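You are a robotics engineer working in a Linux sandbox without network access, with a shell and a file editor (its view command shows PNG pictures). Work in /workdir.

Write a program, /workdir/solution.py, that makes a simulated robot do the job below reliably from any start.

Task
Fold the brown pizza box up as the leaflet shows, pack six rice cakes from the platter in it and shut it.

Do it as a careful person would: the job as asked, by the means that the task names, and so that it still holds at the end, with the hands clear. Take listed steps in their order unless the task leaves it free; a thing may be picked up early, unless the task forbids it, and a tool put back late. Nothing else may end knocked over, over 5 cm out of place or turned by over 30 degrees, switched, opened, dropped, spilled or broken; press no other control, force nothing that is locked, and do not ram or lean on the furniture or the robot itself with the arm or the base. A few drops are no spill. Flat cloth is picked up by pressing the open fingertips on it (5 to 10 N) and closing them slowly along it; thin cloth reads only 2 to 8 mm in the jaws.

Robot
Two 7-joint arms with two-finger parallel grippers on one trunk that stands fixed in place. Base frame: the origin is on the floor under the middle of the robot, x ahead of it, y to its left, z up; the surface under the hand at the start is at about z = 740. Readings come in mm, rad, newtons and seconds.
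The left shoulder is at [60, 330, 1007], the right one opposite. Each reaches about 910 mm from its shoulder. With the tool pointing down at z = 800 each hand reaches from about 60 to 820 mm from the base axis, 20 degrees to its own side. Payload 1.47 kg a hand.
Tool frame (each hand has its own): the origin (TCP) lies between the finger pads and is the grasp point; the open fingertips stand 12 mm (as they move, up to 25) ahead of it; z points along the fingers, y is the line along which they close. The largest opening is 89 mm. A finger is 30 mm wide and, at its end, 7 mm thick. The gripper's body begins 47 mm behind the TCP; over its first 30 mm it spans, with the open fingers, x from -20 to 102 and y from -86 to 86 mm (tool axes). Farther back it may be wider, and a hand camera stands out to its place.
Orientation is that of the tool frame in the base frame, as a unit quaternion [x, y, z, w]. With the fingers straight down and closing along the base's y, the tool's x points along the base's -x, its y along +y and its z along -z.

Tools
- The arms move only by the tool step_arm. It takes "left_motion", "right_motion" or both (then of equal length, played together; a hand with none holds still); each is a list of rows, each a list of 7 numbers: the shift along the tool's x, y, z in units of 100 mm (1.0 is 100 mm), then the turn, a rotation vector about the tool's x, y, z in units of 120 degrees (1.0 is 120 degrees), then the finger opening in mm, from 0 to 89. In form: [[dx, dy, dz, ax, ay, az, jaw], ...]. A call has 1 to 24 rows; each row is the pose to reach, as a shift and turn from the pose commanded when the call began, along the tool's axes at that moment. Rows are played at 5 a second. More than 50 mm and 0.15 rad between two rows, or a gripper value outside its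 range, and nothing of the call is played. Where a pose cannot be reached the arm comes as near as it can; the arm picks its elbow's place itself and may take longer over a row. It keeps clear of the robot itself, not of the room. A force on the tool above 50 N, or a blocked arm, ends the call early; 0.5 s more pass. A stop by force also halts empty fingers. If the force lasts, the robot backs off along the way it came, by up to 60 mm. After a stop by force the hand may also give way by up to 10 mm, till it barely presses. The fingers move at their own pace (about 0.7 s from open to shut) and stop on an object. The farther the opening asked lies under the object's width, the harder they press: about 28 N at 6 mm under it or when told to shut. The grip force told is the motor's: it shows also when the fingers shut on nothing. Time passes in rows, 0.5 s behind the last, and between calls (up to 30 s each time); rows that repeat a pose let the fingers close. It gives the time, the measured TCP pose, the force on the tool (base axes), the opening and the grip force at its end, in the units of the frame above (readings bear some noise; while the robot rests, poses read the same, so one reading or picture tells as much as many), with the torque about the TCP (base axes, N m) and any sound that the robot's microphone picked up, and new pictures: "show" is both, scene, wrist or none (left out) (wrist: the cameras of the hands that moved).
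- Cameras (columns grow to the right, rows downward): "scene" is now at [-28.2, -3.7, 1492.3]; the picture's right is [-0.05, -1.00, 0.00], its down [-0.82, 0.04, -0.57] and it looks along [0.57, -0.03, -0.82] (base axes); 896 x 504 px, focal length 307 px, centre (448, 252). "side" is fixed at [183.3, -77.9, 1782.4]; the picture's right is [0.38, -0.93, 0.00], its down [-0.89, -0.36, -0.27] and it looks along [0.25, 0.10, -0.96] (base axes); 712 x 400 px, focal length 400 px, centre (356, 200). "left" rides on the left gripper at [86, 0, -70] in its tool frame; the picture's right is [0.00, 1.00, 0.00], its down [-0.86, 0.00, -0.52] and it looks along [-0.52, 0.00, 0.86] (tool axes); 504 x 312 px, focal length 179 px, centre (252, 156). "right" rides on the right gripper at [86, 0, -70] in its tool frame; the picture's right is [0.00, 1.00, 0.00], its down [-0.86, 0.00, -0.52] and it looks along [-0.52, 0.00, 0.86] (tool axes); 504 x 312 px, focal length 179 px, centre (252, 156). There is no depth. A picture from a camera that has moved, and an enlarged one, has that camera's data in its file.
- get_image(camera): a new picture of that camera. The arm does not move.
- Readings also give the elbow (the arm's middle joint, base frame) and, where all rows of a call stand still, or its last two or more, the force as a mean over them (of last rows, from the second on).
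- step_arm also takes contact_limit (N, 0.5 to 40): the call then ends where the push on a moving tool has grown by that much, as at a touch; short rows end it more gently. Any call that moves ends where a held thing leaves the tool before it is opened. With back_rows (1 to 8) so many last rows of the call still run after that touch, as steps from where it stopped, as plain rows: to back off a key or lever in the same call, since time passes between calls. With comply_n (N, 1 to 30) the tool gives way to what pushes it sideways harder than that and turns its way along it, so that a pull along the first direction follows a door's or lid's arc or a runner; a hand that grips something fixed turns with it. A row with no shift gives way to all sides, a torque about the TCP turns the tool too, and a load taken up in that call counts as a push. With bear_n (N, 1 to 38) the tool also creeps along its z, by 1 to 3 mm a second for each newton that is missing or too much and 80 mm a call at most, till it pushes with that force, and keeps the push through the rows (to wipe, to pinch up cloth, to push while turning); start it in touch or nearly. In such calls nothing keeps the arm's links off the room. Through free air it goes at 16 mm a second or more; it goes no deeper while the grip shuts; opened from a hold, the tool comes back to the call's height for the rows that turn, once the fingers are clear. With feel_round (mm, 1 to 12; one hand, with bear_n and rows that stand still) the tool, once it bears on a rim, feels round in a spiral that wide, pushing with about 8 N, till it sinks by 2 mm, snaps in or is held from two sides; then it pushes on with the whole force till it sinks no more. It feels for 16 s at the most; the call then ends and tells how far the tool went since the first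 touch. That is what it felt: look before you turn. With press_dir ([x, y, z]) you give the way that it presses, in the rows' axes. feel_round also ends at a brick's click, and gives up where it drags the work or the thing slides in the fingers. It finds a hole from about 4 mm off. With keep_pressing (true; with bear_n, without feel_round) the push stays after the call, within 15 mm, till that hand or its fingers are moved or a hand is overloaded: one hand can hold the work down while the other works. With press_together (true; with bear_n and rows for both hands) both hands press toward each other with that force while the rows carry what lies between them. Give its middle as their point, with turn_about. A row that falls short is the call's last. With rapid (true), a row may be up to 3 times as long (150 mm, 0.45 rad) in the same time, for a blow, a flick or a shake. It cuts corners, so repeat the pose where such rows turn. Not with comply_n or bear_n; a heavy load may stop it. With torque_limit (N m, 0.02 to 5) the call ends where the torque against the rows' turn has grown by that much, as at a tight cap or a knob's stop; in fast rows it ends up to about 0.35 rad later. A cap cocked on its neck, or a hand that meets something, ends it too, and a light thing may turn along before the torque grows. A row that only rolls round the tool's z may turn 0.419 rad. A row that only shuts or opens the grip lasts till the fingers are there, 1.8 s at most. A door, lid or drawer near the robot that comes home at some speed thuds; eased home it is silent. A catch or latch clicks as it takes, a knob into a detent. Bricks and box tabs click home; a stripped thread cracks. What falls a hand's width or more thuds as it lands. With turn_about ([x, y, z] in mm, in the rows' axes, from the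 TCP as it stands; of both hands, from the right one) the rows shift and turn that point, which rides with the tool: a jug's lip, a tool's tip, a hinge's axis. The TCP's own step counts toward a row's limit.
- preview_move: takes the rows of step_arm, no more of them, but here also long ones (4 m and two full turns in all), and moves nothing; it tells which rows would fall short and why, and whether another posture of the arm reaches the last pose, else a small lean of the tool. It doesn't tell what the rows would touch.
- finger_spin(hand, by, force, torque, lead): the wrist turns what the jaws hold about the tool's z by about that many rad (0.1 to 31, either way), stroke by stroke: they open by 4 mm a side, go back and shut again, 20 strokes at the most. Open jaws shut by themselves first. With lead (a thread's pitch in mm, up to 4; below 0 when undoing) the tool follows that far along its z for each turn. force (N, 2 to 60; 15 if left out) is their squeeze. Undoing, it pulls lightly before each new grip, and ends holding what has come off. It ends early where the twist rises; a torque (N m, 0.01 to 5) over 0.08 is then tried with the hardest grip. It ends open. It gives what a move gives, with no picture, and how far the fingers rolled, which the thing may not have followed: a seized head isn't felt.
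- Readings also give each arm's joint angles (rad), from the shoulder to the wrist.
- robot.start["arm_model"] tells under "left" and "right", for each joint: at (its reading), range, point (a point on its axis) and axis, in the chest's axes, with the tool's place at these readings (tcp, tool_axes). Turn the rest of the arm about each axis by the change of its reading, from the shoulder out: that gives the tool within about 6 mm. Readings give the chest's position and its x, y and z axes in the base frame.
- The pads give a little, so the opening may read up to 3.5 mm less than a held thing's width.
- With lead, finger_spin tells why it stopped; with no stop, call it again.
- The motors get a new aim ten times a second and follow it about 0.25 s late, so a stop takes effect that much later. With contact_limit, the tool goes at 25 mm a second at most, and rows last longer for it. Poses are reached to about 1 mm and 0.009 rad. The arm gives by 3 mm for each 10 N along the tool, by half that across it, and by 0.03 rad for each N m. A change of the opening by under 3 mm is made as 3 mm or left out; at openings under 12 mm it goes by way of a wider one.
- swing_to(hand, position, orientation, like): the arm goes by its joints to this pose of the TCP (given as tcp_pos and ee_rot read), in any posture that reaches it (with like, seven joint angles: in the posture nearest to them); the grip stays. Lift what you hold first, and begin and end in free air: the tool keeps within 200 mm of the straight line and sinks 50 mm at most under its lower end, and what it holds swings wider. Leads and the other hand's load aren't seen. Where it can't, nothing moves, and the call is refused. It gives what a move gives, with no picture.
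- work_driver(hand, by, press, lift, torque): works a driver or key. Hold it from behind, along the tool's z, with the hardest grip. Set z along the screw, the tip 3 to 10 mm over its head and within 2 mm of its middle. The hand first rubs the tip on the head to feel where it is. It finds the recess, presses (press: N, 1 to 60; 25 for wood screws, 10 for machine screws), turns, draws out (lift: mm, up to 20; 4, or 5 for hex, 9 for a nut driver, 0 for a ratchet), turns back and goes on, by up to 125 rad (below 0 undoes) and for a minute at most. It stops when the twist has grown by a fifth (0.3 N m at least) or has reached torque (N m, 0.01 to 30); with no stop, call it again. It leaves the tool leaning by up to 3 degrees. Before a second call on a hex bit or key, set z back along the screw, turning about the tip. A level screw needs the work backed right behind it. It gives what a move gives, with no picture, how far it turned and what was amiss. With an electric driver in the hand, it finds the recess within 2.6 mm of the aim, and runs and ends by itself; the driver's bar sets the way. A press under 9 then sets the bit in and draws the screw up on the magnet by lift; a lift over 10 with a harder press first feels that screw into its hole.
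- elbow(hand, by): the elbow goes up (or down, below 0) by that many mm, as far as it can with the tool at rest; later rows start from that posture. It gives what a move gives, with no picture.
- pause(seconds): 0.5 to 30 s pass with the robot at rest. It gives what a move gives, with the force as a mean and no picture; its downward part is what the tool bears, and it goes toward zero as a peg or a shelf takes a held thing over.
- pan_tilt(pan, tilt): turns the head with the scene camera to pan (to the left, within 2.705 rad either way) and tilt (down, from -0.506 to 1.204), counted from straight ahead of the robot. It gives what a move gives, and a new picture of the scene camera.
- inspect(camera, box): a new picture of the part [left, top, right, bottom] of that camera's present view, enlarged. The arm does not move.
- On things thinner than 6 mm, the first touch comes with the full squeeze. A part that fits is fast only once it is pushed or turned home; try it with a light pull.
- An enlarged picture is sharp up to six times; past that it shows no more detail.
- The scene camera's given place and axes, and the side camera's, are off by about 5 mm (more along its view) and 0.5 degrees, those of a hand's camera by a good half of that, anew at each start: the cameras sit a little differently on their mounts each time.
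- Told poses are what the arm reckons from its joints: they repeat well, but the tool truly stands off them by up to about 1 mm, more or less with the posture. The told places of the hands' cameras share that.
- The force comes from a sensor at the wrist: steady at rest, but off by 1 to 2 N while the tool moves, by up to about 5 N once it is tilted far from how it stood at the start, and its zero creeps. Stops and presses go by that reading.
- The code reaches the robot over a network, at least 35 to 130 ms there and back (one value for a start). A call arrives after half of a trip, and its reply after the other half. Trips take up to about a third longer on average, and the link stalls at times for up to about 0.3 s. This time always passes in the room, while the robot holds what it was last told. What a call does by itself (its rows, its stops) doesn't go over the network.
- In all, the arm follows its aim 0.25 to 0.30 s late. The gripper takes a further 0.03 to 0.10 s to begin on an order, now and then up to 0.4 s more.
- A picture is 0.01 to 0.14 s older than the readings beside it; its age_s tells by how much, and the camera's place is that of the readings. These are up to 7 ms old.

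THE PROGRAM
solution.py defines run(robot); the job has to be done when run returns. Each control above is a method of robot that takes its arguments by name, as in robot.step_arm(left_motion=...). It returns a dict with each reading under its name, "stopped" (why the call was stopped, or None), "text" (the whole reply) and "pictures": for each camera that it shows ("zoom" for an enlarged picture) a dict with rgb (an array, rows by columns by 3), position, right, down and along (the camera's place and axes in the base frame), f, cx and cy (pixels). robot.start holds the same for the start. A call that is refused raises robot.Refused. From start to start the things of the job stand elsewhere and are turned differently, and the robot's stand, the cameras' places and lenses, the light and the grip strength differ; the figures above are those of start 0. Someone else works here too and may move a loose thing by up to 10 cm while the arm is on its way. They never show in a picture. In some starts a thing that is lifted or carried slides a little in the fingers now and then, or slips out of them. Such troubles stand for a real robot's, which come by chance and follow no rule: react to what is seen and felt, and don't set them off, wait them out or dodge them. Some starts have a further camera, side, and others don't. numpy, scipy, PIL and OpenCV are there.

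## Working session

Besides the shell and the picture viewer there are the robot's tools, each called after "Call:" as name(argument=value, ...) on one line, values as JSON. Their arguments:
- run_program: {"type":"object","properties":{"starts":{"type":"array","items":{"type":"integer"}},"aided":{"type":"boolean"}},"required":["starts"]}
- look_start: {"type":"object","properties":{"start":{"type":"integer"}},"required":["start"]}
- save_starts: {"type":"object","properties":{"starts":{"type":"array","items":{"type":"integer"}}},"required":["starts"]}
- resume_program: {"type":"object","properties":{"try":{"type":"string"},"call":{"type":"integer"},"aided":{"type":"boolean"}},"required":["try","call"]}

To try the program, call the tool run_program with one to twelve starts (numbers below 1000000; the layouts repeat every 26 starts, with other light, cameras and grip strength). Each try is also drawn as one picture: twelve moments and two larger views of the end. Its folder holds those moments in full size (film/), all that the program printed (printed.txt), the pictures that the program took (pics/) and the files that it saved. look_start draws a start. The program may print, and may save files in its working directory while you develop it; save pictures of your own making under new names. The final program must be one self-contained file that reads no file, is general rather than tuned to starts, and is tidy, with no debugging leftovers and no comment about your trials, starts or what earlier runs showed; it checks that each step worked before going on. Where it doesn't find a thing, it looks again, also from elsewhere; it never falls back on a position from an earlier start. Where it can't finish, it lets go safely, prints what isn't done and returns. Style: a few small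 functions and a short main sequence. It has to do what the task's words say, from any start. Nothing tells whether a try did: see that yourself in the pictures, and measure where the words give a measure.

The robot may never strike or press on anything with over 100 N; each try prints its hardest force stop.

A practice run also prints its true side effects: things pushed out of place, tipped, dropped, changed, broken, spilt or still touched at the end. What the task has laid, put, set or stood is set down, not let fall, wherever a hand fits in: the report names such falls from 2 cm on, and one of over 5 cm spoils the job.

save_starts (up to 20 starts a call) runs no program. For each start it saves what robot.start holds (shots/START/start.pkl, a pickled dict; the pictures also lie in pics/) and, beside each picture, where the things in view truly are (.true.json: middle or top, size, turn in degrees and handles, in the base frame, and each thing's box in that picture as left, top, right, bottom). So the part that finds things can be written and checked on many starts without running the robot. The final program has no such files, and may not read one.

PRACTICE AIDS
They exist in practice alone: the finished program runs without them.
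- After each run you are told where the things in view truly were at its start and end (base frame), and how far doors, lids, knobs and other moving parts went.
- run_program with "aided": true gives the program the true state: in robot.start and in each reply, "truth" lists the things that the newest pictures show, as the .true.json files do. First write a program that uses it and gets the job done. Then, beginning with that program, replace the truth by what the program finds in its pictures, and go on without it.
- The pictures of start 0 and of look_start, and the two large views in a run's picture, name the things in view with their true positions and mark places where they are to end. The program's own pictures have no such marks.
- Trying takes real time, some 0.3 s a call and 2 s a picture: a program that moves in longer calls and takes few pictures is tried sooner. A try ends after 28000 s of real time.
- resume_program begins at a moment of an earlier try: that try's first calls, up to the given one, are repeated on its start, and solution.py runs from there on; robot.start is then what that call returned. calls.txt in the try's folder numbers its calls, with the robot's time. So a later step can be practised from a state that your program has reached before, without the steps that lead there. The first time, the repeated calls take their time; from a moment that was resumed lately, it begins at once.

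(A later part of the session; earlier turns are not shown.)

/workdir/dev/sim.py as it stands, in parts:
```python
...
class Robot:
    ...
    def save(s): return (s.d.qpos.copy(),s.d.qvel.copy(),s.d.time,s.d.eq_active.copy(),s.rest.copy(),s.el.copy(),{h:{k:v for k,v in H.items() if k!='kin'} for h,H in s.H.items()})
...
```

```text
truly, at the start (base frame, mm): brown pizza box middle [600.0, 116.0, 741.0], turned 0.0 degrees; rice cake middle [525.0, -242.0, 758.0], turned -87.0 degrees; brown pizza box inside top [600.0, 118.0, 743.0], turned 0.0 degrees; rice cake middle [675.0, -168.0, 758.0], turned -89.0 degrees; rice cake middle [675.0, -242.0, 758.0], turned -89.0 degrees; rice cake middle [600.0, -242.0, 758.0], turned -94.0 degrees; rice cake middle [525.0, -168.0, 758.0], turned -87.0 degrees; rice cake middle [600.0, -168.0, 758.0], turned -94.0 degrees; brown pizza box left side middle [488.0, 116.0, 741.0], turned to 0.0 degrees (shut 90.0, open 0.0); brown pizza box left front ear middle [488.0, -1.0, 741.0], turned to -0.0 degrees (shut 90.0, open 0.0); brown pizza box front wall middle [600.0, 0.0, 741.0], turned to -0.0 degrees (shut 90.0, open 0.0); brown pizza box left back ear middle [489.0, 233.0, 741.0], turned to 0.0 degrees (shut 90.0, open 0.0); brown pizza box wall top middle [600.0, -29.0, 741.0], turned to -0.0 degrees (shut 90.0, open 0.0); brown pizza box inner wall middle [600.0, -57.0, 741.0], turned to 0.0 degrees (shut 90.0, open 0.0); brown pizza box back wall middle [600.0, 233.0, 741.0], turned to -0.0 degrees (shut 90.0, open 0.0); platter middle [600.0, -205.0, 746.0], turned -90.0 degrees
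truly, at the end (base frame, mm): brown pizza box middle [502.0, 0.0, 741.0], turned 0.0 degrees; rice cake middle [452.0, 40.0, 757.0], turned -89.0 degrees; brown pizza box inside top [502.0, 2.0, 743.0], turned 0.0 degrees; rice cake middle [453.0, -29.0, 757.0], turned -89.0 degrees; rice cake middle [502.0, 41.0, 757.0], turned -89.0 degrees; rice cake middle [502.0, -29.0, 757.0], turned -89.0 degrees; rice cake middle [549.0, 42.0, 757.0], turned -89.0 degrees; rice cake middle [550.0, -29.0, 757.0], turned -89.0 degrees; brown pizza box wall top middle [503.0, -88.0, 792.0], turned to 83.3 degrees (shut 90.0, open 0.0); brown pizza box lid flap middle [503.0, -80.0, 771.0], turned to 85.9 degrees (shut 90.0, open 0.0); brown pizza box front wall middle [503.0, -91.0, 767.0], turned to 89.5 degrees (shut 90.0, open 0.0); brown pizza box inner wall middle [503.0, -85.0, 768.0], turned to 97.1 degrees (shut 90.0, open 0.0); brown pizza box right front ear middle [560.0, -88.0, 767.0], turned to 89.6 degrees (shut 90.0, open 0.0); brown pizza box left front ear middle [445.0, -89.0, 767.0], turned to 89.6 degrees (shut 90.0, open 0.0); brown pizza box lid middle [502.0, 7.0, 792.0], turned to 92.4 degrees (shut 90.0, open 0.0); brown pizza box right lid wing middle [583.0, 5.0, 772.0], turned to 91.8 degrees (shut 90.0, open 0.0)
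truly, parts that move: brown pizza box left side turns from 90 (shut) to 0 (open) degrees: 0 at the start, 0 to 146.6 on the way, 88.8 at the end; brown pizza box left front ear turns from 90 (shut) to 0 (open) degrees: -0 at the start, -27.9 to 170.8 on the way, 89.6 at the end; brown pizza box front wall turns from 90 (shut) to 0 (open) degrees: -0 at the start, -0 to 90.6 on the way, 89.5 at the end; brown pizza box left back ear turns from 90 (shut) to 0 (open) degrees: 0 at the start, -27.9 to 170.7 on the way, 91.5 at the end; brown pizza box wall top turns from 90 (shut) to 0 (open) degrees: -0 at the start, -0 to 98.1 on the way, 83.3 at the end; brown pizza box inner wall turns from 90 (shut) to 0 (open) degrees: 0 at the start, 0 to 107.9 on the way, 97.1 at the end; brown pizza box back wall turns from 90 (shut) to 0 (open) degrees: -0 at the start, -0.2 to 90.5 on the way, 87.5 at the end; brown pizza box lid turns from 90 (shut) to 0 (open) degrees: 0 at the start, -1.8 to 92.4 on the way, 92.4 at the end

start 484: the program ran to its end; ended at 744 s after 456 calls; force stops 0; side effects: none; picture: runs/050_start484/film.png
truly, at the start (base frame, mm): brown pizza box middle [500.0, 16.0, 741.0], turned 0.0 degrees; rice cake middle [575.0, -268.0, 758.0], turned -89.0 degrees; brown pizza box inside top [500.0, 18.0, 743.0], turned 0.0 degrees; rice cake middle [425.0, -342.0, 758.0], turned -87.0 degrees; rice cake middle [575.0, -342.0, 758.0], turned -89.0 degrees; rice cake middle [500.0, -268.0, 758.0], turned -94.0 degrees; rice cake middle [425.0, -268.0, 758.0], turned -87.0 degrees; rice cake middle [500.0, -342.0, 758.0], turned -94.0 degrees; platter middle [500.0, -305.0, 746.0], turned -90.0 degrees; brown pizza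 box inner wall middle [500.0, -157.0, 741.0], turned to 0.0 degrees (shut 90.0, open 0.0); brown pizza box left side middle [388.0, 16.0, 741.0], turned to 0.0 degrees (shut 90.0, open 0.0); brown pizza box wall top middle [500.0, -129.0, 741.0], turned to -0.0 degrees (shut 90.0, open 0.0); brown pizza box left back ear middle [389.0, 133.0, 741.0], turned to 0.0 degrees (shut 90.0, open 0.0); brown pizza box front wall middle [500.0, -100.0, 741.0], turned to -0.0 degrees (shut 90.0, open 0.0); brown pizza box left front ear middle [388.0, -101.0, 741.0], turned to -0.0 degrees (shut 90.0, open 0.0); brown pizza box back wall middle [500.0, 133.0, 741.0], turned to -0.0 degrees (shut 90.0, open 0.0)
truly, at the end (base frame, mm): brown pizza box middle [403.0, -32.0, 741.0], turned 0.0 degrees; rice cake middle [353.0, 5.0, 757.0], turned -89.0 degrees; brown pizza box inside top [403.0, -31.0, 743.0], turned 0.0 degrees; rice cake middle [355.0, -63.0, 757.0], turned -90.0 degrees; rice cake middle [403.0, 6.0, 757.0], turned -89.0 degrees; rice cake middle [402.0, -63.0, 757.0], turned -90.0 degrees; rice cake middle [452.0, 6.0, 757.0], turned -90.0 degrees; rice cake middle [453.0, -63.0, 757.0], turned -90.0 degrees; brown pizza box wall top middle [403.0, -121.0, 792.0], turned to 87.3 degrees (shut 90.0, open 0.0); brown pizza box lid flap middle [403.0, -113.0, 771.0], turned to 85.8 degrees (shut 90.0, open 0.0); brown pizza box front wall middle [403.0, -124.0, 767.0], turned to 89.5 degrees (shut 90.0, open 0.0); brown pizza box inner wall middle [403.0, -118.0, 767.0], turned to 93.2 degrees (shut 90.0, open 0.0); brown pizza box right front ear middle [461.0, -120.0, 767.0], turned to 89.6 degrees (shut 90.0, open 0.0); brown pizza box left front ear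 middle [346.0, -121.0, 767.0], turned to 89.6 degrees (shut 90.0, open 0.0); brown pizza box lid middle [403.0, -25.0, 791.0], turned to 92.5 degrees (shut 90.0, open 0.0); brown pizza box right lid wing middle [484.0, -28.0, 772.0], turned to 91.5 degrees (shut 90.0, open 0.0)
truly, parts that move: brown pizza box inner wall turns from 90 (shut) to 0 (open) degrees: 0 at the start, 0 to 109.8 on the way, 93.2 at the end; brown pizza box left side turns from 90 (shut) to 0 (open) degrees: 0 at the start, 0 to 148.9 on the way, 89.1 at the end; brown pizza box wall top turns from 90 (shut) to 0 (open) degrees: -0 at the start, -0 to 98 on the way, 87.3 at the end; brown pizza box left back ear turns from 90 (shut) to 0 (open) degrees: 0 at the start, -37.2 to 169.9 on the way, 88.8 at the end; brown pizza box front wall turns from 90 (shut) to 0 (open) degrees: -0 at the start, -0 to 90.5 on the way, 89.5 at the end; brown pizza box left front ear turns from 90 (shut) to 0 (open) degrees: -0 at the start, -37.3 to 170.8 on the way, 89.6 at the end; brown pizza box back wall turns from 90 (shut) to 0 (open) degrees: -0 at the start, -0.1 to 90.5 on the way, 87.5 at the end; brown pizza box lid turns from 90 (shut) to 0 (open) degrees: 0 at the start, -1.7 to 92.6 on the way, 92.5 at the end

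start 485: the program ran to its end; ended at 686 s after 422 calls; force stops 0; side effects: none; picture: runs/050_start485/film.png
truly, at the start (base frame, mm): brown pizza box middle [550.0, 66.0, 741.0], turned 0.0 degrees; rice cake middle [475.0, -292.0, 758.0], turned -87.0 degrees; brown pizza box inside top [550.0, 68.0, 743.0], turned 0.0 degrees; rice cake middle [625.0, -292.0, 758.0], turned -89.0 degrees; rice cake middle [550.0, -218.0, 758.0], turned -94.0 degrees; rice cake middle [625.0, -218.0, 758.0], turned -89.0 degrees; rice cake middle [550.0, -292.0, 758.0], turned -94.0 degrees; rice cake middle [475.0, -218.0, 758.0], turned -87.0 degrees; brown pizza box left side middle [438.0, 66.0, 741.0], turned to 0.0 degrees (shut 90.0, open 0.0); brown pizza box left front ear middle [438.0, -51.0, 741.0], turned to -0.0 degrees (shut 90.0, open 0.0); brown pizza box front wall middle [550.0, -50.0, 741.0], turned to -0.0 degrees (shut 90.0, open 0.0); brown pizza box left back ear middle [439.0, 183.0, 741.0], turned to 0.0 degrees (shut 90.0, open 0.0); brown pizza box wall top middle [550.0, -79.0, 741.0], turned to -0.0 degrees (shut 90.0, open 0.0); brown pizza box back wall middle [550.0, 183.0, 741.0], turned to -0.0 degrees (shut 90.0, open 0.0); brown pizza box inner wall middle [550.0, -107.0, 741.0], turned to 0.0 degrees (shut 90.0, open 0.0); platter middle [550.0, -255.0, 746.0], turned -90.0 degrees
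truly, at the end (base frame, mm): brown pizza box middle [452.0, -31.0, 741.0], turned 0.0 degrees; rice cake middle [404.0, 7.0, 757.0], turned -90.0 degrees; brown pizza box inside top [452.0, -29.0, 743.0], turned 0.0 degrees; rice cake middle [404.0, -62.0, 757.0], turned -90.0 degrees; rice cake middle [453.0, 8.0, 757.0], turned -90.0 degrees; rice cake middle [452.0, -62.0, 757.0], turned -90.0 degrees; rice cake middle [502.0, 8.0, 757.0], turned -90.0 degrees; rice cake middle [502.0, -62.0, 757.0], turned -90.0 degrees; brown pizza box wall top middle [452.0, -119.0, 792.0], turned to 83.7 degrees (shut 90.0, open 0.0); brown pizza box lid flap middle [452.0, -112.0, 771.0], turned to 88.0 degrees (shut 90.0, open 0.0); brown pizza box front wall middle [452.0, -122.0, 767.0], turned to 89.5 degrees (shut 90.0, open 0.0); brown pizza box inner wall middle [452.0, -116.0, 768.0], turned to 96.7 degrees (shut 90.0, open 0.0); brown pizza box right front ear middle [509.0, -119.0, 767.0], turned to 89.6 degrees (shut 90.0, open 0.0); brown pizza box left front ear middle [394.0, -119.0, 767.0], turned to 89.6 degrees (shut 90.0, open 0.0); brown pizza box lid middle [452.0, -25.0, 792.0], turned to 90.7 degrees (shut 90.0, open 0.0); brown pizza box right lid wing middle [533.0, -28.0, 772.0], turned to 92.7 degrees (shut 90.0, open 0.0)
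truly, parts that move: brown pizza box left side turns from 90 (shut) to 0 (open) degrees: 0 at the start, 0 to 146.6 on the way, 88.9 at the end; brown pizza box left front ear turns from 90 (shut) to 0 (open) degrees: -0 at the start, -27.9 to 170.2 on the way, 89.6 at the end; brown pizza box front wall turns from 90 (shut) to 0 (open) degrees: -0 at the start, -0 to 90.6 on the way, 89.5 at the end; brown pizza box left back ear turns from 90 (shut) to 0 (open) degrees: 0 at the start, -27.9 to 172 on the way, 89.2 at the end; brown pizza box wall top turns from 90 (shut) to 0 (open) degrees: -0 at the start, -0 to 98.3 on the way, 83.7 at the end; brown pizza box back wall turns from 90 (shut) to 0 (open) degrees: -0 at the start, -0.1 to 90.5 on the way, 89.2 at the end; brown pizza box inner wall turns from 90 (shut) to 0 (open) degrees: 0 at the start, 0 to 106.9 on the way, 96.7 at the end; brown pizza box lid turns from 90 (shut) to 0 (open) degrees: 0 at the start, -2.1 to 90.7 on the way, 90.7 at the end

start 486: the program ran to its end; ended at 698 s after 403 calls; force stops 0; side effects: none; picture: runs/050_start486/film.png
truly, at the start (base frame, mm): brown pizza box middle [600.0, 116.0, 741.0], turned 0.0 degrees; rice cake middle [525.0, -168.0, 758.0], turned -87.0 degrees; brown pizza box inside top [600.0, 118.0, 743.0], turned 0.0 degrees; rice cake middle [525.0, -242.0, 758.0], turned -87.0 degrees; rice cake middle [600.0, -242.0, 758.0], turned -94.0 degrees; rice cake middle [600.0, -168.0, 758.0], turned -94.0 degrees; rice cake middle [675.0, -168.0, 758.0], turned -89.0 degrees; rice cake middle [675.0, -242.0, 758.0], turned -89.0 degrees; brown pizza box left side middle [488.0, 116.0, 741.0], turned to 0.0 degrees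 (shut 90.0, open 0.0); platter middle [600.0, -205.0, 746.0], turned -90.0 degrees; brown pizza box left front ear middle [488.0, -1.0, 741.0], turned to -0.0 degrees (shut 90.0, open 0.0); brown pizza box left back ear middle [489.0, 233.0, 741.0], turned to 0.0 degrees (shut 90.0, open 0.0); brown pizza box front wall middle [600.0, 0.0, 741.0], turned to -0.0 degrees (shut 90.0, open 0.0); brown pizza box wall top middle [600.0, -29.0, 741.0], turned to -0.0 degrees (shut 90.0, open 0.0); brown pizza box back wall middle [600.0, 233.0, 741.0], turned to -0.0 degrees (shut 90.0, open 0.0); steel cup middle [380.0, -620.0, 779.0], turned 0.0 degrees
truly, at the end (base frame, mm): brown pizza box middle [502.0, -6.0, 741.0], turned 0.0 degrees; rice cake middle [453.0, 33.0, 757.0], turned -90.0 degrees; rice cake middle [454.0, -37.0, 757.0], turned -90.0 degrees; rice cake middle [502.0, 33.0, 757.0], turned -90.0 degrees; rice cake middle [501.0, -37.0, 757.0], turned -90.0 degrees; rice cake middle [550.0, 33.0, 757.0], turned -90.0 degrees; rice cake middle [551.0, -37.0, 757.0], turned -90.0 degrees; brown pizza box wall top middle [502.0, -94.0, 792.0], turned to 84.0 degrees (shut 90.0, open 0.0); brown pizza box lid flap middle [502.0, -86.0, 771.0], turned to 85.9 degrees (shut 90.0, open 0.0); brown pizza box front wall middle [502.0, -97.0, 767.0], turned to 89.5 degrees (shut 90.0, open 0.0); brown pizza box inner wall middle [502.0, -91.0, 768.0], turned to 96.5 degrees (shut 90.0, open 0.0); brown pizza box right front ear middle [559.0, -94.0, 767.0], turned to 89.6 degrees (shut 90.0, open 0.0); brown pizza box left front ear middle [444.0, -94.0, 767.0], turned to 89.6 degrees (shut 90.0, open 0.0); brown pizza box lid middle [502.0, 1.0, 792.0],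 turned to 92.4 degrees (shut 90.0, open 0.0); brown pizza box right lid wing middle [583.0, -2.0, 772.0], turned to 92.2 degrees (shut 90.0, open 0.0); platter middle [600.0, -205.0, 746.0], turned -90.0 degrees
truly, parts that move: brown pizza box left side turns from 90 (shut) to 0 (open) degrees: 0 at the start, 0 to 146.7 on the way, 88.8 at the end; brown pizza box left front ear turns from 90 (shut) to 0 (open) degrees: -0 at the start, -27.9 to 170.1 on the way, 89.6 at the end; brown pizza box left back ear turns from 90 (shut) to 0 (open) degrees: 0 at the start, -27.9 to 171.6 on the way, 89.7 at the end; brown pizza box front wall turns from 90 (shut) to 0 (open) degrees: -0 at the start, -0 to 90.7 on the way, 89.5 at the end; brown pizza box wall top turns from 90 (shut) to 0 (open) degrees: -0 at the start, -0 to 98.1 on the way, 84 at the end; brown pizza box back wall turns from 90 (shut) to 0 (open) degrees: -0 at the start, -0.1 to 90.5 on the way, 87.5 at the end; brown pizza box lid turns from 90 (shut) to 0 (open) degrees: 0 at the start, -2 to 92.4 on the way, 92.4 at the end; brown pizza box right lid wing turns from 90 (shut) to 0 (open) degrees: 0 at the start, 0 to 167.3 on the way, 92.2 at the end

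start 487: the program ran to its end; ended at 650 s after 401 calls; force stops 0; side effects: none; picture: runs/050_start487/film.png
truly, at the start (base frame, mm): brown pizza box middle [600.0, 116.0, 741.0], turned 0.0 degrees; rice cake middle [600.0, -242.0, 758.0], turned -94.0 degrees; brown pizza box inside top [600.0, 118.0, 743.0], turned 0.0 degrees; rice cake middle [675.0, -168.0, 758.0], turned -89.0 degrees; rice cake middle [525.0, -168.0, 758.0], turned -87.0 degrees; rice cake middle [675.0, -242.0, 758.0], turned -89.0 degrees; rice cake middle [600.0, -168.0, 758.0], turned -94.0 degrees; rice cake middle [525.0, -242.0, 758.0], turned -87.0 degrees; brown pizza box left side middle [488.0, 116.0, 741.0], turned to 0.0 degrees (shut 90.0, open 0.0); platter middle [600.0, -205.0, 746.0], turned -90.0 degrees; brown pizza box left front ear middle [488.0, -1.0, 741.0], turned to -0.0 degrees (shut 90.0, open 0.0); brown pizza box left back ear middle [489.0, 233.0, 741.0], turned to 0.0 degrees (shut 90.0, open 0.0); steel cup middle [380.0, -620.0, 779.0], turned 0.0 degrees; brown pizza box front wall middle [600.0, 0.0, 741.0], turned to -0.0 degrees (shut 90.0, open 0.0); rice bowl middle [520.0, -650.0, 768.0], turned 0.0 degrees; brown pizza box back wall middle [600.0, 233.0, 741.0], turned to -0.0 degrees (shut 90.0, open 0.0)
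truly, at the end (base frame, mm): brown pizza box middle [501.0, -6.0, 741.0], turned 0.0 degrees; rice cake middle [453.0, 33.0, 757.0], turned -90.0 degrees; brown pizza box inside top [501.0, -4.0, 743.0], turned 0.0 degrees; rice cake middle [452.0, -37.0, 757.0], turned -90.0 degrees; rice cake middle [501.0, 33.0, 757.0], turned -90.0 degrees; rice cake middle [502.0, -36.0, 757.0], turned -90.0 degrees; rice cake middle [550.0, 33.0, 757.0], turned -90.0 degrees; rice cake middle [550.0, -36.0, 757.0], turned -90.0 degrees; brown pizza box wall top middle [501.0, -95.0, 792.0], turned to 86.0 degrees (shut 90.0, open 0.0); brown pizza box lid flap middle [501.0, -87.0, 771.0], turned to 85.9 degrees (shut 90.0, open 0.0); brown pizza box front wall middle [501.0, -98.0, 767.0], turned to 89.5 degrees (shut 90.0, open 0.0); brown pizza box inner wall middle [501.0, -91.0, 767.0], turned to 94.4 degrees (shut 90.0, open 0.0); brown pizza box right front ear middle [558.0, -94.0, 767.0], turned to 89.6 degrees (shut 90.0, open 0.0); brown pizza box left front ear middle [443.0, -94.0, 767.0], turned to 89.6 degrees (shut 90.0, open 0.0); brown pizza box lid middle [501.0, 1.0, 792.0], turned to 92.5 degrees (shut 90.0, open 0.0); brown pizza box right lid wing middle [582.0, -2.0, 772.0], turned to 92.7 degrees (shut 90.0, open 0.0)
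truly, parts that move: brown pizza box left side turns from 90 (shut) to 0 (open) degrees: 0 at the start, 0 to 145.7 on the way, 88.9 at the end; brown pizza box left front ear turns from 90 (shut) to 0 (open) degrees: -0 at the start, -26.7 to 170.3 on the way, 89.6 at the end; brown pizza box left back ear turns from 90 (shut) to 0 (open) degrees: 0 at the start, -26.6 to 171.4 on the way, 89 at the end; brown pizza box front wall turns from 90 (shut) to 0 (open) degrees: -0 at the start, -0 to 90.8 on the way, 89.5 at the end; brown pizza box back wall turns from 90 (shut) to 0 (open) degrees: -0 at the start, -0 to 90.5 on the way, 87.5 at the end; brown pizza box lid turns from 90 (shut) to 0 (open) degrees: 0 at the start, -1.9 to 92.5 on the way, 92.5 at the end; brown pizza box right lid wing turns from 90 (shut) to 0 (open) degrees: 0 at the start, 0 to 169.1 on the way, 92.7 at the end; brown pizza box left lid wing turns from 90 (shut) to 0 (open) degrees: 0 at the start, 0 to 170.8 on the way, 93.2 at the end

start 488: the program ran to its end; ended at 719 s after 423 calls; force stops 0; side effects: none; picture: runs/050_start488/film.png
truly, at the start (base frame, mm): brown pizza box middle [550.0, 66.0, 741.0], turned 0.0 degrees; rice cake middle [625.0, -292.0, 758.0], turned -89.0 degrees; brown pizza box inside top [550.0, 68.0, 743.0], turned 0.0 degrees; rice cake middle [625.0, -218.0, 758.0], turned -89.0 degrees; rice cake middle [550.0, -292.0, 758.0], turned -94.0 degrees; rice cake middle [475.0, -292.0, 758.0], turned -87.0 degrees; rice cake middle [550.0, -218.0, 758.0], turned -94.0 degrees; rice cake middle [475.0, -218.0, 758.0], turned -87.0 degrees; brown pizza box left side middle [438.0, 66.0, 741.0], turned to 0.0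 degrees (shut 90.0, open 0.0); brown pizza box left back ear middle [439.0, 183.0, 741.0], turned to 0.0 degrees (shut 90.0, open 0.0); brown pizza box left front ear middle [438.0, -51.0, 741.0], turned to -0.0 degrees (shut 90.0, open 0.0); brown pizza box back wall middle [550.0, 183.0, 741.0], turned to -0.0 degrees (shut 90.0, open 0.0); brown pizza box front wall middle [550.0, -50.0, 741.0], turned to -0.0 degrees (shut 90.0, open 0.0); brown pizza box wall top middle [550.0, -79.0, 741.0], turned to -0.0 degrees (shut 90.0, open 0.0); platter middle [550.0, -255.0, 746.0], turned -90.0 degrees; brown pizza box inner wall middle [550.0, -107.0, 741.0], turned to 0.0 degrees (shut 90.0, open 0.0)
truly, at the end (base frame, mm): brown pizza box middle [453.0, -30.0, 741.0], turned 0.0 degrees; rice cake middle [403.0, 9.0, 757.0], turned -90.0 degrees; brown pizza box inside top [453.0, -28.0, 743.0], turned 0.0 degrees; rice cake middle [402.0, -61.0, 757.0], turned -90.0 degrees; rice cake middle [451.0, 9.0, 757.0], turned -90.0 degrees; rice cake middle [452.0, -59.0, 757.0], turned -90.0 degrees; rice cake middle [501.0, 10.0, 757.0], turned -90.0 degrees; rice cake middle [501.0, -59.0, 757.0], turned -90.0 degrees; brown pizza box wall top middle [452.0, -118.0, 792.0], turned to 85.8 degrees (shut 90.0, open 0.0); brown pizza box lid flap middle [452.0, -111.0, 771.0], turned to 85.9 degrees (shut 90.0, open 0.0); brown pizza box front wall middle [452.0, -122.0, 767.0], turned to 89.5 degrees (shut 90.0, open 0.0); brown pizza box inner wall middle [452.0, -115.0, 767.0], turned to 94.7 degrees (shut 90.0, open 0.0); brown pizza box right front ear middle [510.0, -118.0, 767.0], turned to 89.6 degrees (shut 90.0, open 0.0); brown pizza box left front ear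 middle [395.0, -118.0, 767.0], turned to 89.6 degrees (shut 90.0, open 0.0); brown pizza box lid middle [453.0, -23.0, 792.0], turned to 92.5 degrees (shut 90.0, open 0.0); brown pizza box right lid wing middle [534.0, -26.0, 772.0], turned to 92.4 degrees (shut 90.0, open 0.0)
truly, parts that move: brown pizza box left side turns from 90 (shut) to 0 (open) degrees: 0 at the start, 0 to 145.6 on the way, 88.8 at the end; brown pizza box left back ear turns from 90 (shut) to 0 (open) degrees: 0 at the start, -26.3 to 171.5 on the way, 89.7 at the end; brown pizza box left front ear turns from 90 (shut) to 0 (open) degrees: -0 at the start, -26.3 to 171.1 on the way, 89.6 at the end; brown pizza box back wall turns from 90 (shut) to 0 (open) degrees: -0 at the start, -0 to 90.5 on the way, 87.5 at the end; brown pizza box front wall turns from 90 (shut) to 0 (open) degrees: -0 at the start, -0 to 90.7 on the way, 89.5 at the end; brown pizza box wall top turns from 90 (shut) to 0 (open) degrees: -0 at the start, -0 to 98.3 on the way, 85.8 at the end; brown pizza box inner wall turns from 90 (shut) to 0 (open) degrees: 0 at the start, 0 to 106.7 on the way, 94.7 at the end; brown pizza box lid turns from 90 (shut) to 0 (open) degrees: 0 at the start, -1.6 to 92.5 on the way, 92.5 at the end

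start 489: the program ran to its end; ended at 775 s after 445 calls; force stops 0; side effects: none; picture: runs/050_start489/film.png
truly, at the start (base frame, mm): brown pizza box middle [500.0, 16.0, 741.0], turned 0.0 degrees; rice cake middle [500.0, -268.0, 758.0], turned -94.0 degrees; brown pizza box inside top [500.0, 18.0, 743.0], turned 0.0 degrees; rice cake middle [500.0, -342.0, 758.0], turned -94.0 degrees; rice cake middle [425.0, -268.0, 758.0], turned -87.0 degrees; rice cake middle [575.0, -342.0, 758.0], turned -89.0 degrees; rice cake middle [575.0, -268.0, 758.0], turned -89.0 degrees; rice cake middle [425.0, -342.0, 758.0], turned -87.0 degrees; brown pizza box back wall middle [500.0, 133.0, 741.0], turned to -0.0 degrees (shut 90.0, open 0.0); brown pizza box right side middle [612.0, 16.0, 741.0], turned to 0.0 degrees (shut 90.0, open 0.0); brown pizza box left side middle [388.0, 16.0, 741.0], turned to 0.0 degrees (shut 90.0, open 0.0); brown pizza box front wall middle [500.0, -100.0, 741.0], turned to -0.0 degrees (shut 90.0, open 0.0); brown pizza box right back ear middle [611.0, 133.0, 741.0], turned to 0.0 degrees (shut 90.0, open 0.0); brown pizza box wall top middle [500.0, -129.0, 741.0], turned to -0.0 degrees (shut 90.0, open 0.0); brown pizza box left back ear middle [389.0, 133.0, 741.0], turned to 0.0 degrees (shut 90.0, open 0.0); brown pizza box right front ear middle [612.0, -101.0, 741.0], turned to -0.0 degrees (shut 90.0, open 0.0)
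truly, at the end (base frame, mm): brown pizza box middle [402.0, -28.0, 741.0], turned 0.0 degrees; rice cake middle [352.0, 11.0, 757.0], turned -89.0 degrees; brown pizza box inside top [402.0, -26.0, 743.0], turned 0.0 degrees; rice cake middle [352.0, -59.0, 757.0], turned -89.0 degrees; rice cake middle [401.0, 11.0, 757.0], turned -90.0 degrees; rice cake middle [401.0, -59.0, 757.0], turned -90.0 degrees; rice cake middle [449.0, 12.0, 757.0], turned -89.0 degrees; rice cake middle [451.0, -58.0, 757.0], turned -89.0 degrees; brown pizza box wall top middle [402.0, -116.0, 792.0], turned to 86.1 degrees (shut 90.0, open 0.0); brown pizza box lid flap middle [402.0, -110.0, 771.0], turned to 88.7 degrees (shut 90.0, open 0.0); brown pizza box front wall middle [402.0, -120.0, 767.0], turned to 89.5 degrees (shut 90.0, open 0.0); brown pizza box inner wall middle [402.0, -113.0, 767.0], turned to 94.4 degrees (shut 90.0, open 0.0); brown pizza box right front ear middle [460.0, -116.0, 767.0], turned to 89.6 degrees (shut 90.0, open 0.0); brown pizza box left front ear middle [344.0, -116.0, 767.0], turned to 89.6 degrees (shut 90.0, open 0.0); brown pizza box lid middle [402.0, -23.0, 792.0], turned to 90.1 degrees (shut 90.0, open 0.0); brown pizza box right lid wing middle [482.0, -26.0, 772.0], turned to 93.5 degrees (shut 90.0, open 0.0)
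truly, parts that move: brown pizza box back wall turns from 90 (shut) to 0 (open) degrees: -0 at the start, -0.1 to 90.5 on the way, 89.9 at the end; brown pizza box right side turns from 90 (shut) to 0 (open) degrees: 0 at the start, 0 to 146.6 on the way, 88.8 at the end; brown pizza box left side turns from 90 (shut) to 0 (open) degrees: 0 at the start, 0 to 147.4 on the way, 88.8 at the end; brown pizza box front wall turns from 90 (shut) to 0 (open) degrees: -0 at the start, -0 to 90.6 on the way, 89.5 at the end; brown pizza box right back ear turns from 90 (shut) to 0 (open) degrees: 0 at the start, -27.9 to 169.9 on the way, 88.8 at the end; brown pizza box wall top turns from 90 (shut) to 0 (open) degrees: -0 at the start, -0 to 98 on the way, 86.1 at the end; brown pizza box left back ear turns from 90 (shut) to 0 (open) degrees: 0 at the start, -30.9 to 168.7 on the way, 87.8 at the end; brown pizza box right front ear turns from 90 (shut) to 0 (open) degrees: -0 at the start, -27.9 to 170.4 on the way, 89.6 at the end

start 490: the program ran to its end; ended at 668 s after 402 calls; force stops 0; side effects: none; picture: runs/050_start490/film.png
truly, at the start (base frame, mm): brown pizza box middle [600.0, 116.0, 741.0], turned 0.0 degrees; rice cake middle [675.0, -242.0, 758.0], turned -89.0 degrees; brown pizza box inside top [600.0, 118.0, 743.0], turned 0.0 degrees; rice cake middle [600.0, -168.0, 758.0], turned -94.0 degrees; rice cake middle [600.0, -242.0, 758.0], turned -94.0 degrees; rice cake middle [675.0, -168.0, 758.0], turned -89.0 degrees; rice cake middle [525.0, -168.0, 758.0], turned -87.0 degrees; rice cake middle [525.0, -242.0, 758.0], turned -87.0 degrees; brown pizza box left side middle [488.0, 116.0, 741.0], turned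 to 0.0 degrees (shut 90.0, open 0.0); brown pizza box left front ear middle [488.0, -1.0, 741.0], turned to -0.0 degrees (shut 90.0, open 0.0); brown pizza box left back ear middle [489.0, 233.0, 741.0], turned to 0.0 degrees (shut 90.0, open 0.0); brown pizza box front wall middle [600.0, 0.0, 741.0], turned to -0.0 degrees (shut 90.0, open 0.0); brown pizza box wall top middle [600.0, -29.0, 741.0], turned to -0.0 degrees (shut 90.0, open 0.0); brown pizza box inner wall middle [600.0, -57.0, 741.0], turned to 0.0 degrees (shut 90.0, open 0.0); brown pizza box back wall middle [600.0, 233.0, 741.0], turned to -0.0 degrees (shut 90.0, open 0.0); platter middle [600.0, -205.0, 746.0], turned -90.0 degrees
truly, at the end (base frame, mm): brown pizza box middle [502.0, -9.0, 741.0], turned 0.0 degrees; rice cake middle [452.0, 29.0, 757.0], turned -89.0 degrees; brown pizza box inside top [502.0, -7.0, 743.0], turned 0.0 degrees; rice cake middle [453.0, -41.0, 757.0], turned -89.0 degrees; rice cake middle [500.0, 30.0, 757.0], turned -90.0 degrees; rice cake middle [501.0, -40.0, 757.0], turned -89.0 degrees; rice cake middle [549.0, 30.0, 757.0], turned -89.0 degrees; rice cake middle [551.0, -41.0, 757.0], turned -90.0 degrees; brown pizza box wall top middle [502.0, -97.0, 792.0], turned to 86.0 degrees (shut 90.0, open 0.0); brown pizza box lid flap middle [502.0, -91.0, 771.0], turned to 88.7 degrees (shut 90.0, open 0.0); brown pizza box front wall middle [502.0, -101.0, 767.0], turned to 89.5 degrees (shut 90.0, open 0.0); brown pizza box inner wall middle [502.0, -94.0, 767.0], turned to 94.5 degrees (shut 90.0, open 0.0); brown pizza box right front ear middle [560.0, -97.0, 767.0], turned to 89.6 degrees (shut 90.0, open 0.0); brown pizza box left front ear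 middle [445.0, -98.0, 767.0], turned to 89.6 degrees (shut 90.0, open 0.0); brown pizza box lid middle [502.0, -4.0, 792.0], turned to 90.1 degrees (shut 90.0, open 0.0); brown pizza box right lid wing middle [583.0, -7.0, 772.0], turned to 93.4 degrees (shut 90.0, open 0.0)
truly, parts that move: brown pizza box left side turns from 90 (shut) to 0 (open) degrees: 0 at the start, 0 to 146.6 on the way, 88.9 at the end; brown pizza box left front ear turns from 90 (shut) to 0 (open) degrees: -0 at the start, -27.9 to 168.9 on the way, 89.6 at the end; brown pizza box left back ear turns from 90 (shut) to 0 (open) degrees: 0 at the start, -27.9 to 171.1 on the way, 89.1 at the end; brown pizza box front wall turns from 90 (shut) to 0 (open) degrees: -0 at the start, -0 to 90.7 on the way, 89.5 at the end; brown pizza box wall top turns from 90 (shut) to 0 (open) degrees: -0 at the start, -0 to 98 on the way, 86 at the end; brown pizza box inner wall turns from 90 (shut) to 0 (open) degrees: 0 at the start, 0 to 107.4 on the way, 94.5 at the end; brown pizza box back wall turns from 90 (shut) to 0 (open) degrees: -0 at the start, -0 to 90.5 on the way, 89.9 at the end; brown pizza box lid turns from 90 (shut) to 0 (open) degrees: 0 at the start, -1.8 to 90.1 on the way, 90.1 at the end

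start 491: the program ran to its end; ended at 717 s after 446 calls; force stops 0; side effects: none; picture: runs/050_start491/film.png
truly, at the start (base frame, mm): brown pizza box middle [500.0, 116.0, 741.0], turned 0.0 degrees; rice cake middle [500.0, -242.0, 758.0], turned -94.0 degrees; brown pizza box inside top [500.0, 118.0, 743.0], turned 0.0 degrees; rice cake middle [425.0, -242.0, 758.0], turned -87.0 degrees; rice cake middle [575.0, -168.0, 758.0], turned -89.0 degrees; rice cake middle [575.0, -242.0, 758.0], turned -89.0 degrees; rice cake middle [425.0, -168.0, 758.0], turned -87.0 degrees; rice cake middle [500.0, -168.0, 758.0], turned -94.0 degrees; brown pizza box left side middle [388.0, 116.0, 741.0], turned to 0.0 degrees (shut 90.0, open 0.0); brown pizza box front wall middle [500.0, 0.0, 741.0], turned to -0.0 degrees (shut 90.0, open 0.0); brown pizza box left front ear middle [388.0, -1.0, 741.0], turned to -0.0 degrees (shut 90.0, open 0.0); brown pizza box wall top middle [500.0, -29.0, 741.0], turned to -0.0 degrees (shut 90.0, open 0.0); brown pizza box back wall middle [500.0, 233.0, 741.0], turned to -0.0 degrees (shut 90.0, open 0.0); brown pizza box left back ear middle [389.0, 233.0, 741.0], turned to 0.0 degrees (shut 90.0, open 0.0); brown pizza box inner wall middle [500.0, -57.0, 741.0], turned to 0.0 degrees (shut 90.0, open 0.0); brown pizza box right side middle [612.0, 116.0, 741.0], turned to 0.0 degrees (shut 90.0, open 0.0)
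truly, at the end (base frame, mm): brown pizza box middle [403.0, -4.0, 741.0], turned 0.0 degrees; rice cake middle [353.0, 36.0, 757.0], turned -90.0 degrees; brown pizza box inside top [403.0, -3.0, 743.0], turned 0.0 degrees; rice cake middle [354.0, -34.0, 757.0], turned -90.0 degrees; rice cake middle [404.0, 36.0, 757.0], turned -90.0 degrees; rice cake middle [404.0, -34.0, 757.0], turned -90.0 degrees; rice cake middle [453.0, 36.0, 757.0], turned -90.0 degrees; rice cake middle [453.0, -34.0, 757.0], turned -90.0 degrees; brown pizza box wall top middle [403.0, -93.0, 792.0], turned to 86.6 degrees (shut 90.0, open 0.0); brown pizza box lid flap middle [403.0, -85.0, 771.0], turned to 85.8 degrees (shut 90.0, open 0.0); brown pizza box front wall middle [403.0, -96.0, 767.0], turned to 89.5 degrees (shut 90.0, open 0.0); brown pizza box inner wall middle [403.0, -90.0, 767.0], turned to 93.9 degrees (shut 90.0, open 0.0); brown pizza box right front ear middle [461.0, -93.0, 767.0], turned to 89.6 degrees (shut 90.0, open 0.0); brown pizza box left front ear middle [345.0, -93.0, 767.0], turned to 89.6 degrees (shut 90.0, open 0.0); brown pizza box lid middle [403.0, 3.0, 791.0], turned to 92.5 degrees (shut 90.0, open 0.0); brown pizza box right lid wing middle [484.0, 0.0, 772.0], turned to 92.9 degrees (shut 90.0, open 0.0)
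truly, parts that move: brown pizza box left side turns from 90 (shut) to 0 (open) degrees: 0 at the start, 0 to 146.6 on the way, 88.8 at the end; brown pizza box front wall turns from 90 (shut) to 0 (open) degrees: -0 at the start, -0 to 90.7 on the way, 89.5 at the end; brown pizza box left front ear turns from 90 (shut) to 0 (open) degrees: -0 at the start, -27.9 to 170.8 on the way, 89.6 at the end; brown pizza box wall top turns from 90 (shut) to 0 (open) degrees: -0 at the start, -0 to 98.2 on the way, 86.6 at the end; brown pizza box back wall turns from 90 (shut) to 0 (open) degrees: -0 at the start, -0.2 to 90.5 on the way, 87.5 at the end; brown pizza box left back ear turns from 90 (shut) to 0 (open) degrees: 0 at the start, -27.9 to 169.2 on the way, 91.1 at the end; brown pizza box inner wall turns from 90 (shut) to 0 (open) degrees: 0 at the start, 0 to 107.1 on the way, 93.9 at the end; brown pizza box right side turns from 90 (shut) to 0 (open) degrees: 0 at the start, 0 to 146.6 on the way, 88.8 at the end
```

```bash
cd /workdir; for d in runs/050_start*; do echo "$d: $(cat $d/printed.txt | tr '\n' '|' | cut -c1-300)"; done; cmp solution.py dev/final.py && cp dev/final.py dev/final_050.py; python - <<'E'
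from PIL import Image
import glob
ims=[]
for d in sorted(glob.glob('/workdir/runs/050_start*')):
    f=sorted(glob.glob(d+'/film/*.png'))[-1]
    im=Image.open(f).convert('RGB'); w,h=im.size
    ims.append(im.crop((int(w*.28),int(h*.15),int(w*.78),int(h*.85))).resize((400,315)))
W=Image.new('RGB',(1600,945))
for i,im in enumerate(ims): W.paste(im,(400*(i%4),315*(i//4)))
W.save('/workdir/dev/ends_050.png')
E
```

```text
runs/050_start480: 
runs/050_start481: 
runs/050_start482: 
runs/050_start483: 
runs/050_start484: 
runs/050_start485: 
runs/050_start486: 
runs/050_start487: 
runs/050_start488: 
runs/050_start489: 
runs/050_start490: 
runs/050_start491: 
```

View /workdir/runs/050_start480/film.png

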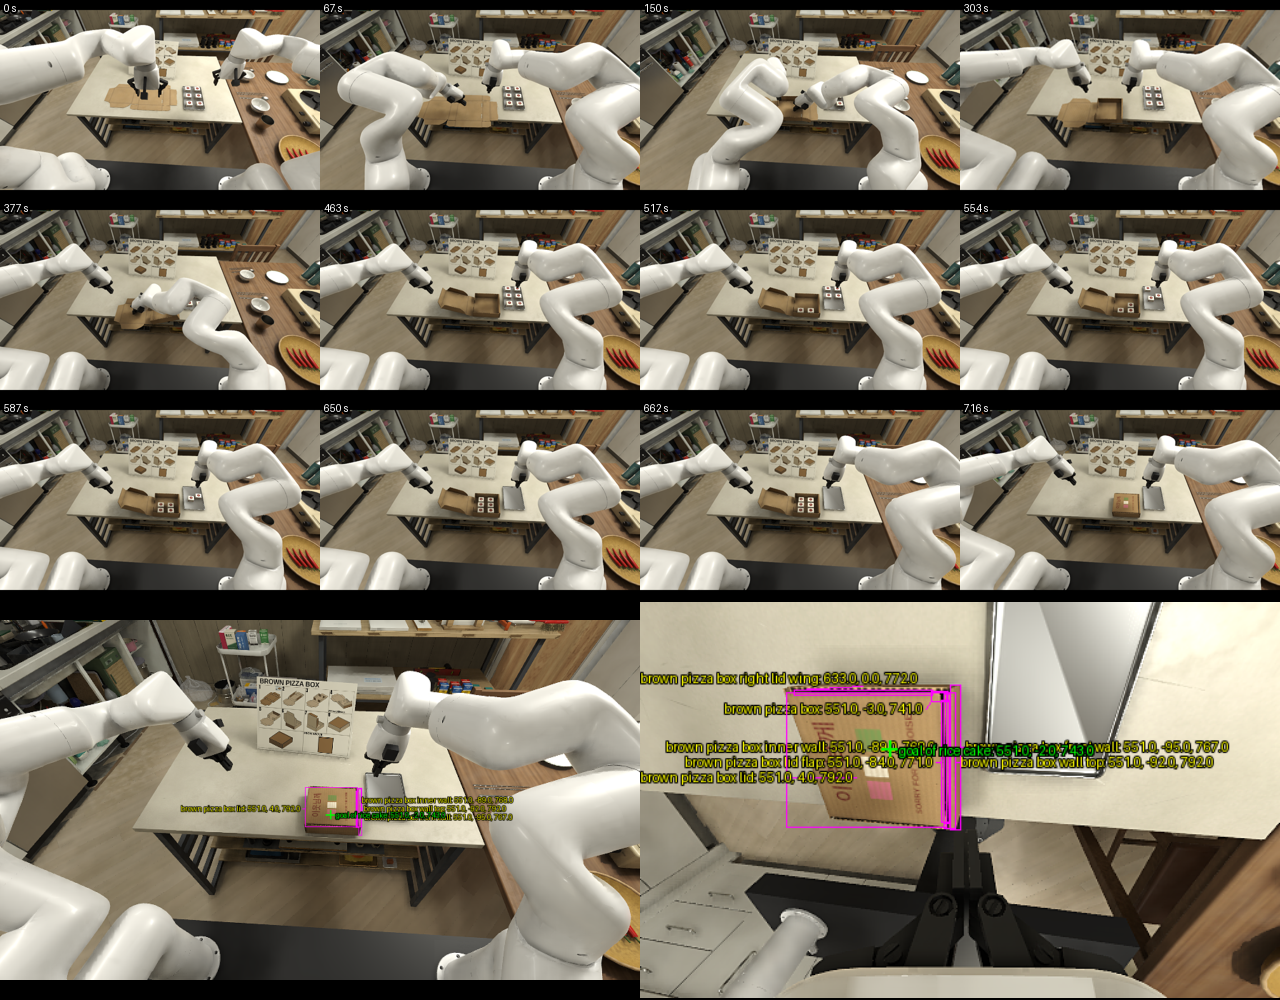

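View /workdir/dev/ends_050.png

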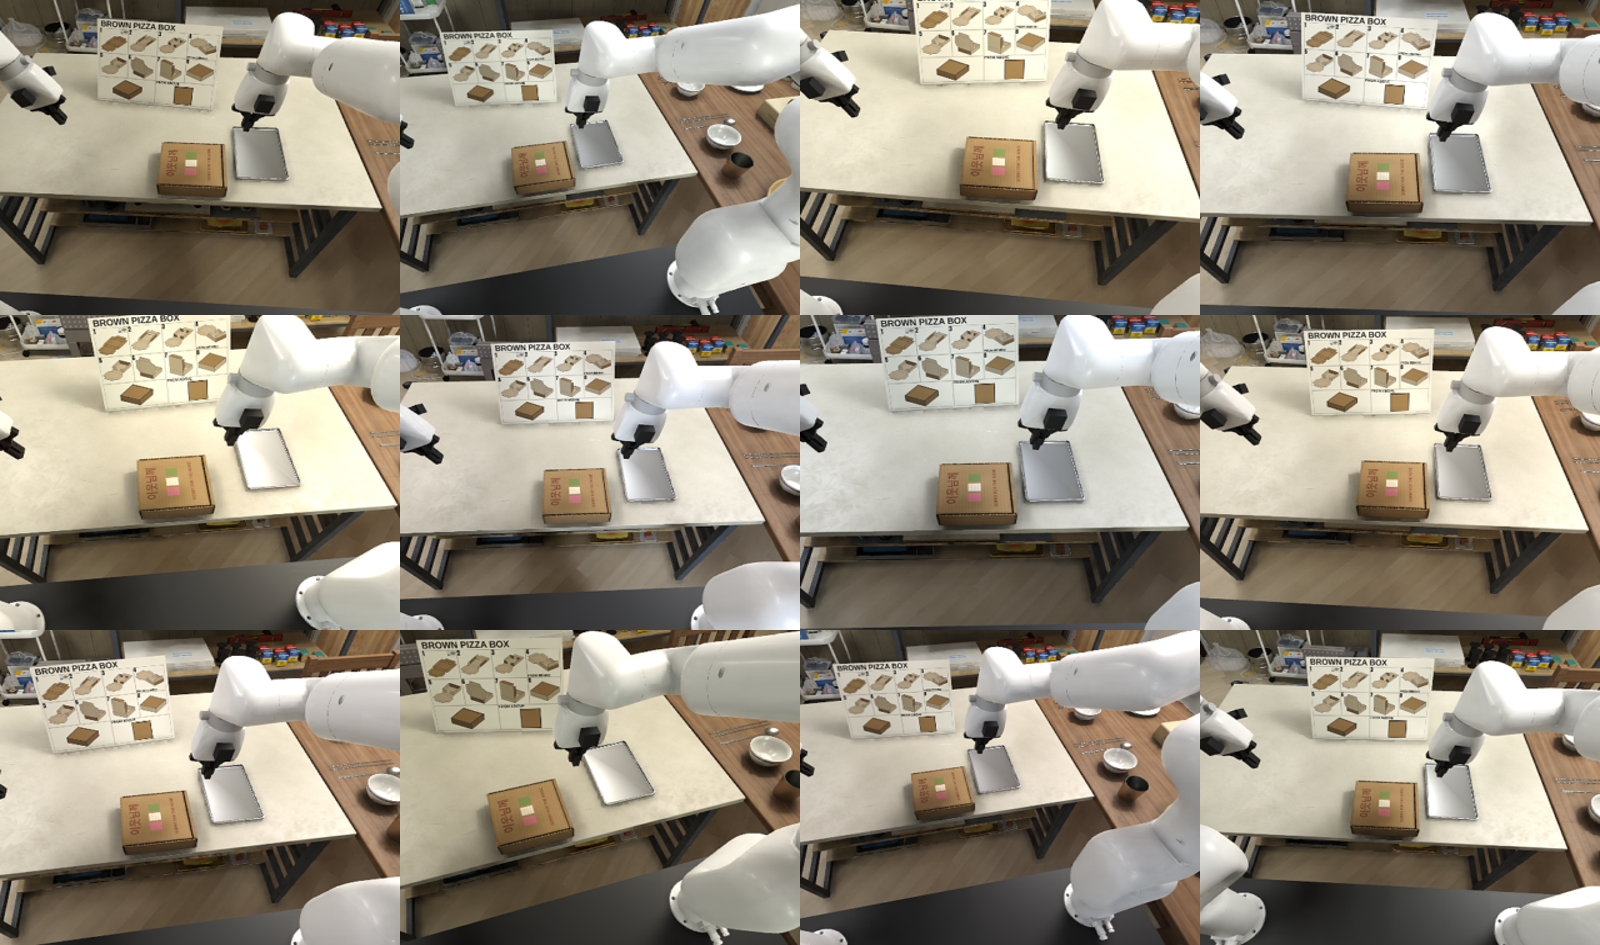

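```bash
cd /workdir/runs/050_start480; awk '$2>455 && $2<665' calls.txt | awk '{printf "%s:%s:%s ", $1,$2,substr($4,1,4)}' | fold -w 200; echo; ls pics | grep -v json | tail -90 | tr '\n' ' '
```

```text
244:457.8:step 245:457.9:get_ 246:458.0:get_ 247:458.1:get_ 248:462.5:get_ 249:462.6:get_ 250:464.2:step 251:464.3:get_ 252:467.1:step 253:469.0:step 254:471.6:paus 255:474.1:step 256:474.1:get_ 257:4
74.3:get_ 258:474.4:get_ 259:478.9:step 260:481.0:step 261:482.0:step 262:483.1:step 263:485.1:step 264:485.3:get_ 265:485.4:get_ 266:485.5:get_ 267:488.7:get_ 268:488.8:get_ 269:490.4:step 270:490.5:
get_ 271:493.3:step 272:495.5:step 273:498.1:paus 274:500.5:step 275:500.6:get_ 276:500.8:get_ 277:500.9:get_ 278:506.4:step 279:508.5:step 280:509.5:step 281:510.6:step 282:513.0:step 283:513.1:get_ 
284:513.2:get_ 285:513.4:get_ 286:517.0:get_ 287:517.1:get_ 288:518.7:step 289:518.8:get_ 290:520.6:step 291:520.7:get_ 292:523.3:step 293:524.5:step 294:525.6:step 295:525.7:get_ 296:525.8:get_ 297:5
25.9:get_ 298:529.6:get_ 299:529.7:get_ 300:531.2:step 301:531.3:get_ 302:534.1:step 303:536.3:step 304:538.9:paus 305:541.7:step 306:541.8:get_ 307:541.9:get_ 308:542.0:get_ 309:547.2:step 310:549.7:
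step 311:550.7:step 312:551.8:step 313:553.4:step 314:553.5:get_ 315:553.6:get_ 316:553.7:get_ 317:557.8:get_ 318:557.9:get_ 319:560.5:step 320:560.6:get_ 321:564.2:step 322:566.3:step 323:568.9:paus 
324:571.7:step 325:571.8:get_ 326:571.9:get_ 327:572.0:get_ 328:576.6:step 329:578.7:step 330:580.1:step 331:581.2:step 332:583.2:step 333:583.3:get_ 334:583.4:get_ 335:583.5:get_ 336:586.9:get_ 337:5
87.0:get_ 338:590.1:step 339:590.2:get_ 340:593.1:step 341:594.7:step 342:597.3:paus 343:599.7:step 344:602.3:paus 345:605.6:step 346:605.7:get_ 347:605.8:get_ 348:605.9:get_ 349:610.8:step 350:613.3:
step 351:614.3:step 352:615.4:step 353:617.2:step 354:617.3:get_ 355:617.4:get_ 356:617.5:get_ 357:622.0:get_ 358:622.1:get_ 359:623.6:step 360:623.7:get_ 361:626.5:step 362:628.3:step 363:630.9:paus 
364:634.2:step 365:634.3:get_ 366:634.4:get_ 367:634.5:get_ 368:639.2:step 369:641.3:step 370:642.3:step 371:643.4:step 372:645.8:step 373:645.9:get_ 374:646.0:get_ 375:646.1:get_ 376:649.4:get_ 377:6
49.5:get_ 378:650.9:step 379:651.0:get_ 380:651.1:get_ 381:651.2:get_ 382:654.3:get_ 383:654.4:get_ 384:657.1:step 385:657.2:get_ 386:657.4:get_ 387:657.5:get_ 388:661.8:get_ 389:661.9:get_ 
262_left.png 263_right.png 264_scene.png 269_left.png 270_right.png 271_scene.png 273_left.png 274_right.png 275_scene.png 276_right.png 277_scene.png 279_right.png 284_left.png 285_right.png 286_scene.png 292_left.png 293_right.png 294_scene.png 295_right.png 296_scene.png 298_right.png 303_left.png 304_right.png 305_scene.png 311_left.png 312_right.png 313_scene.png 314_right.png 315_scene.png 317_right.png 319_right.png 323_left.png 324_right.png 325_scene.png 326_right.png 327_scene.png 329_right.png 334_left.png 335_right.png 336_scene.png 342_left.png 343_right.png 344_scene.png 345_right.png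 346_scene.png 348_right.png 353_left.png 354_right.png 355_scene.png 361_left.png 362_right.png 363_scene.png 364_right.png 365_scene.png 367_right.png 374_left.png 375_right.png 376_scene.png 382_left.png 383_right.png 384_scene.png 385_right.png 386_scene.png 388_right.png 393_left.png 394_right.png 395_scene.png 401_left.png 402_right.png 403_scene.png 404_right.png 405_scene.png 407_left.png 408_right.png 409_scene.png 410_right.png 411_scene.png 413_left.png 414_right.png 415_scene.png 416_right.png 417_scene.png 419_left.png 420_right.png 421_scene.png 430_right.png 431_scene.png 443_left.png 444_right.png 445_scene.png 
```

```bash
cd /workdir/runs/050_start480/pics; python - <<'E'
from PIL import Image, ImageDraw
names='295_right 298_right 314_right 317_right 319_right 326_right 329_right 345_right 348_right 364_right 367_right 385_right'.split()
W=Image.new('RGB',(504*3,312*4))
for i,n in enumerate(names):
    im=Image.open(n+'.png').convert('RGB'); ImageDraw.Draw(im).text((5,5),n,fill=(255,255,0)); W.paste(im,(504*(i%3),312*(i//3)))
W.save('/workdir/dev/pack_480.png')
E
```

```text
(no output)
```

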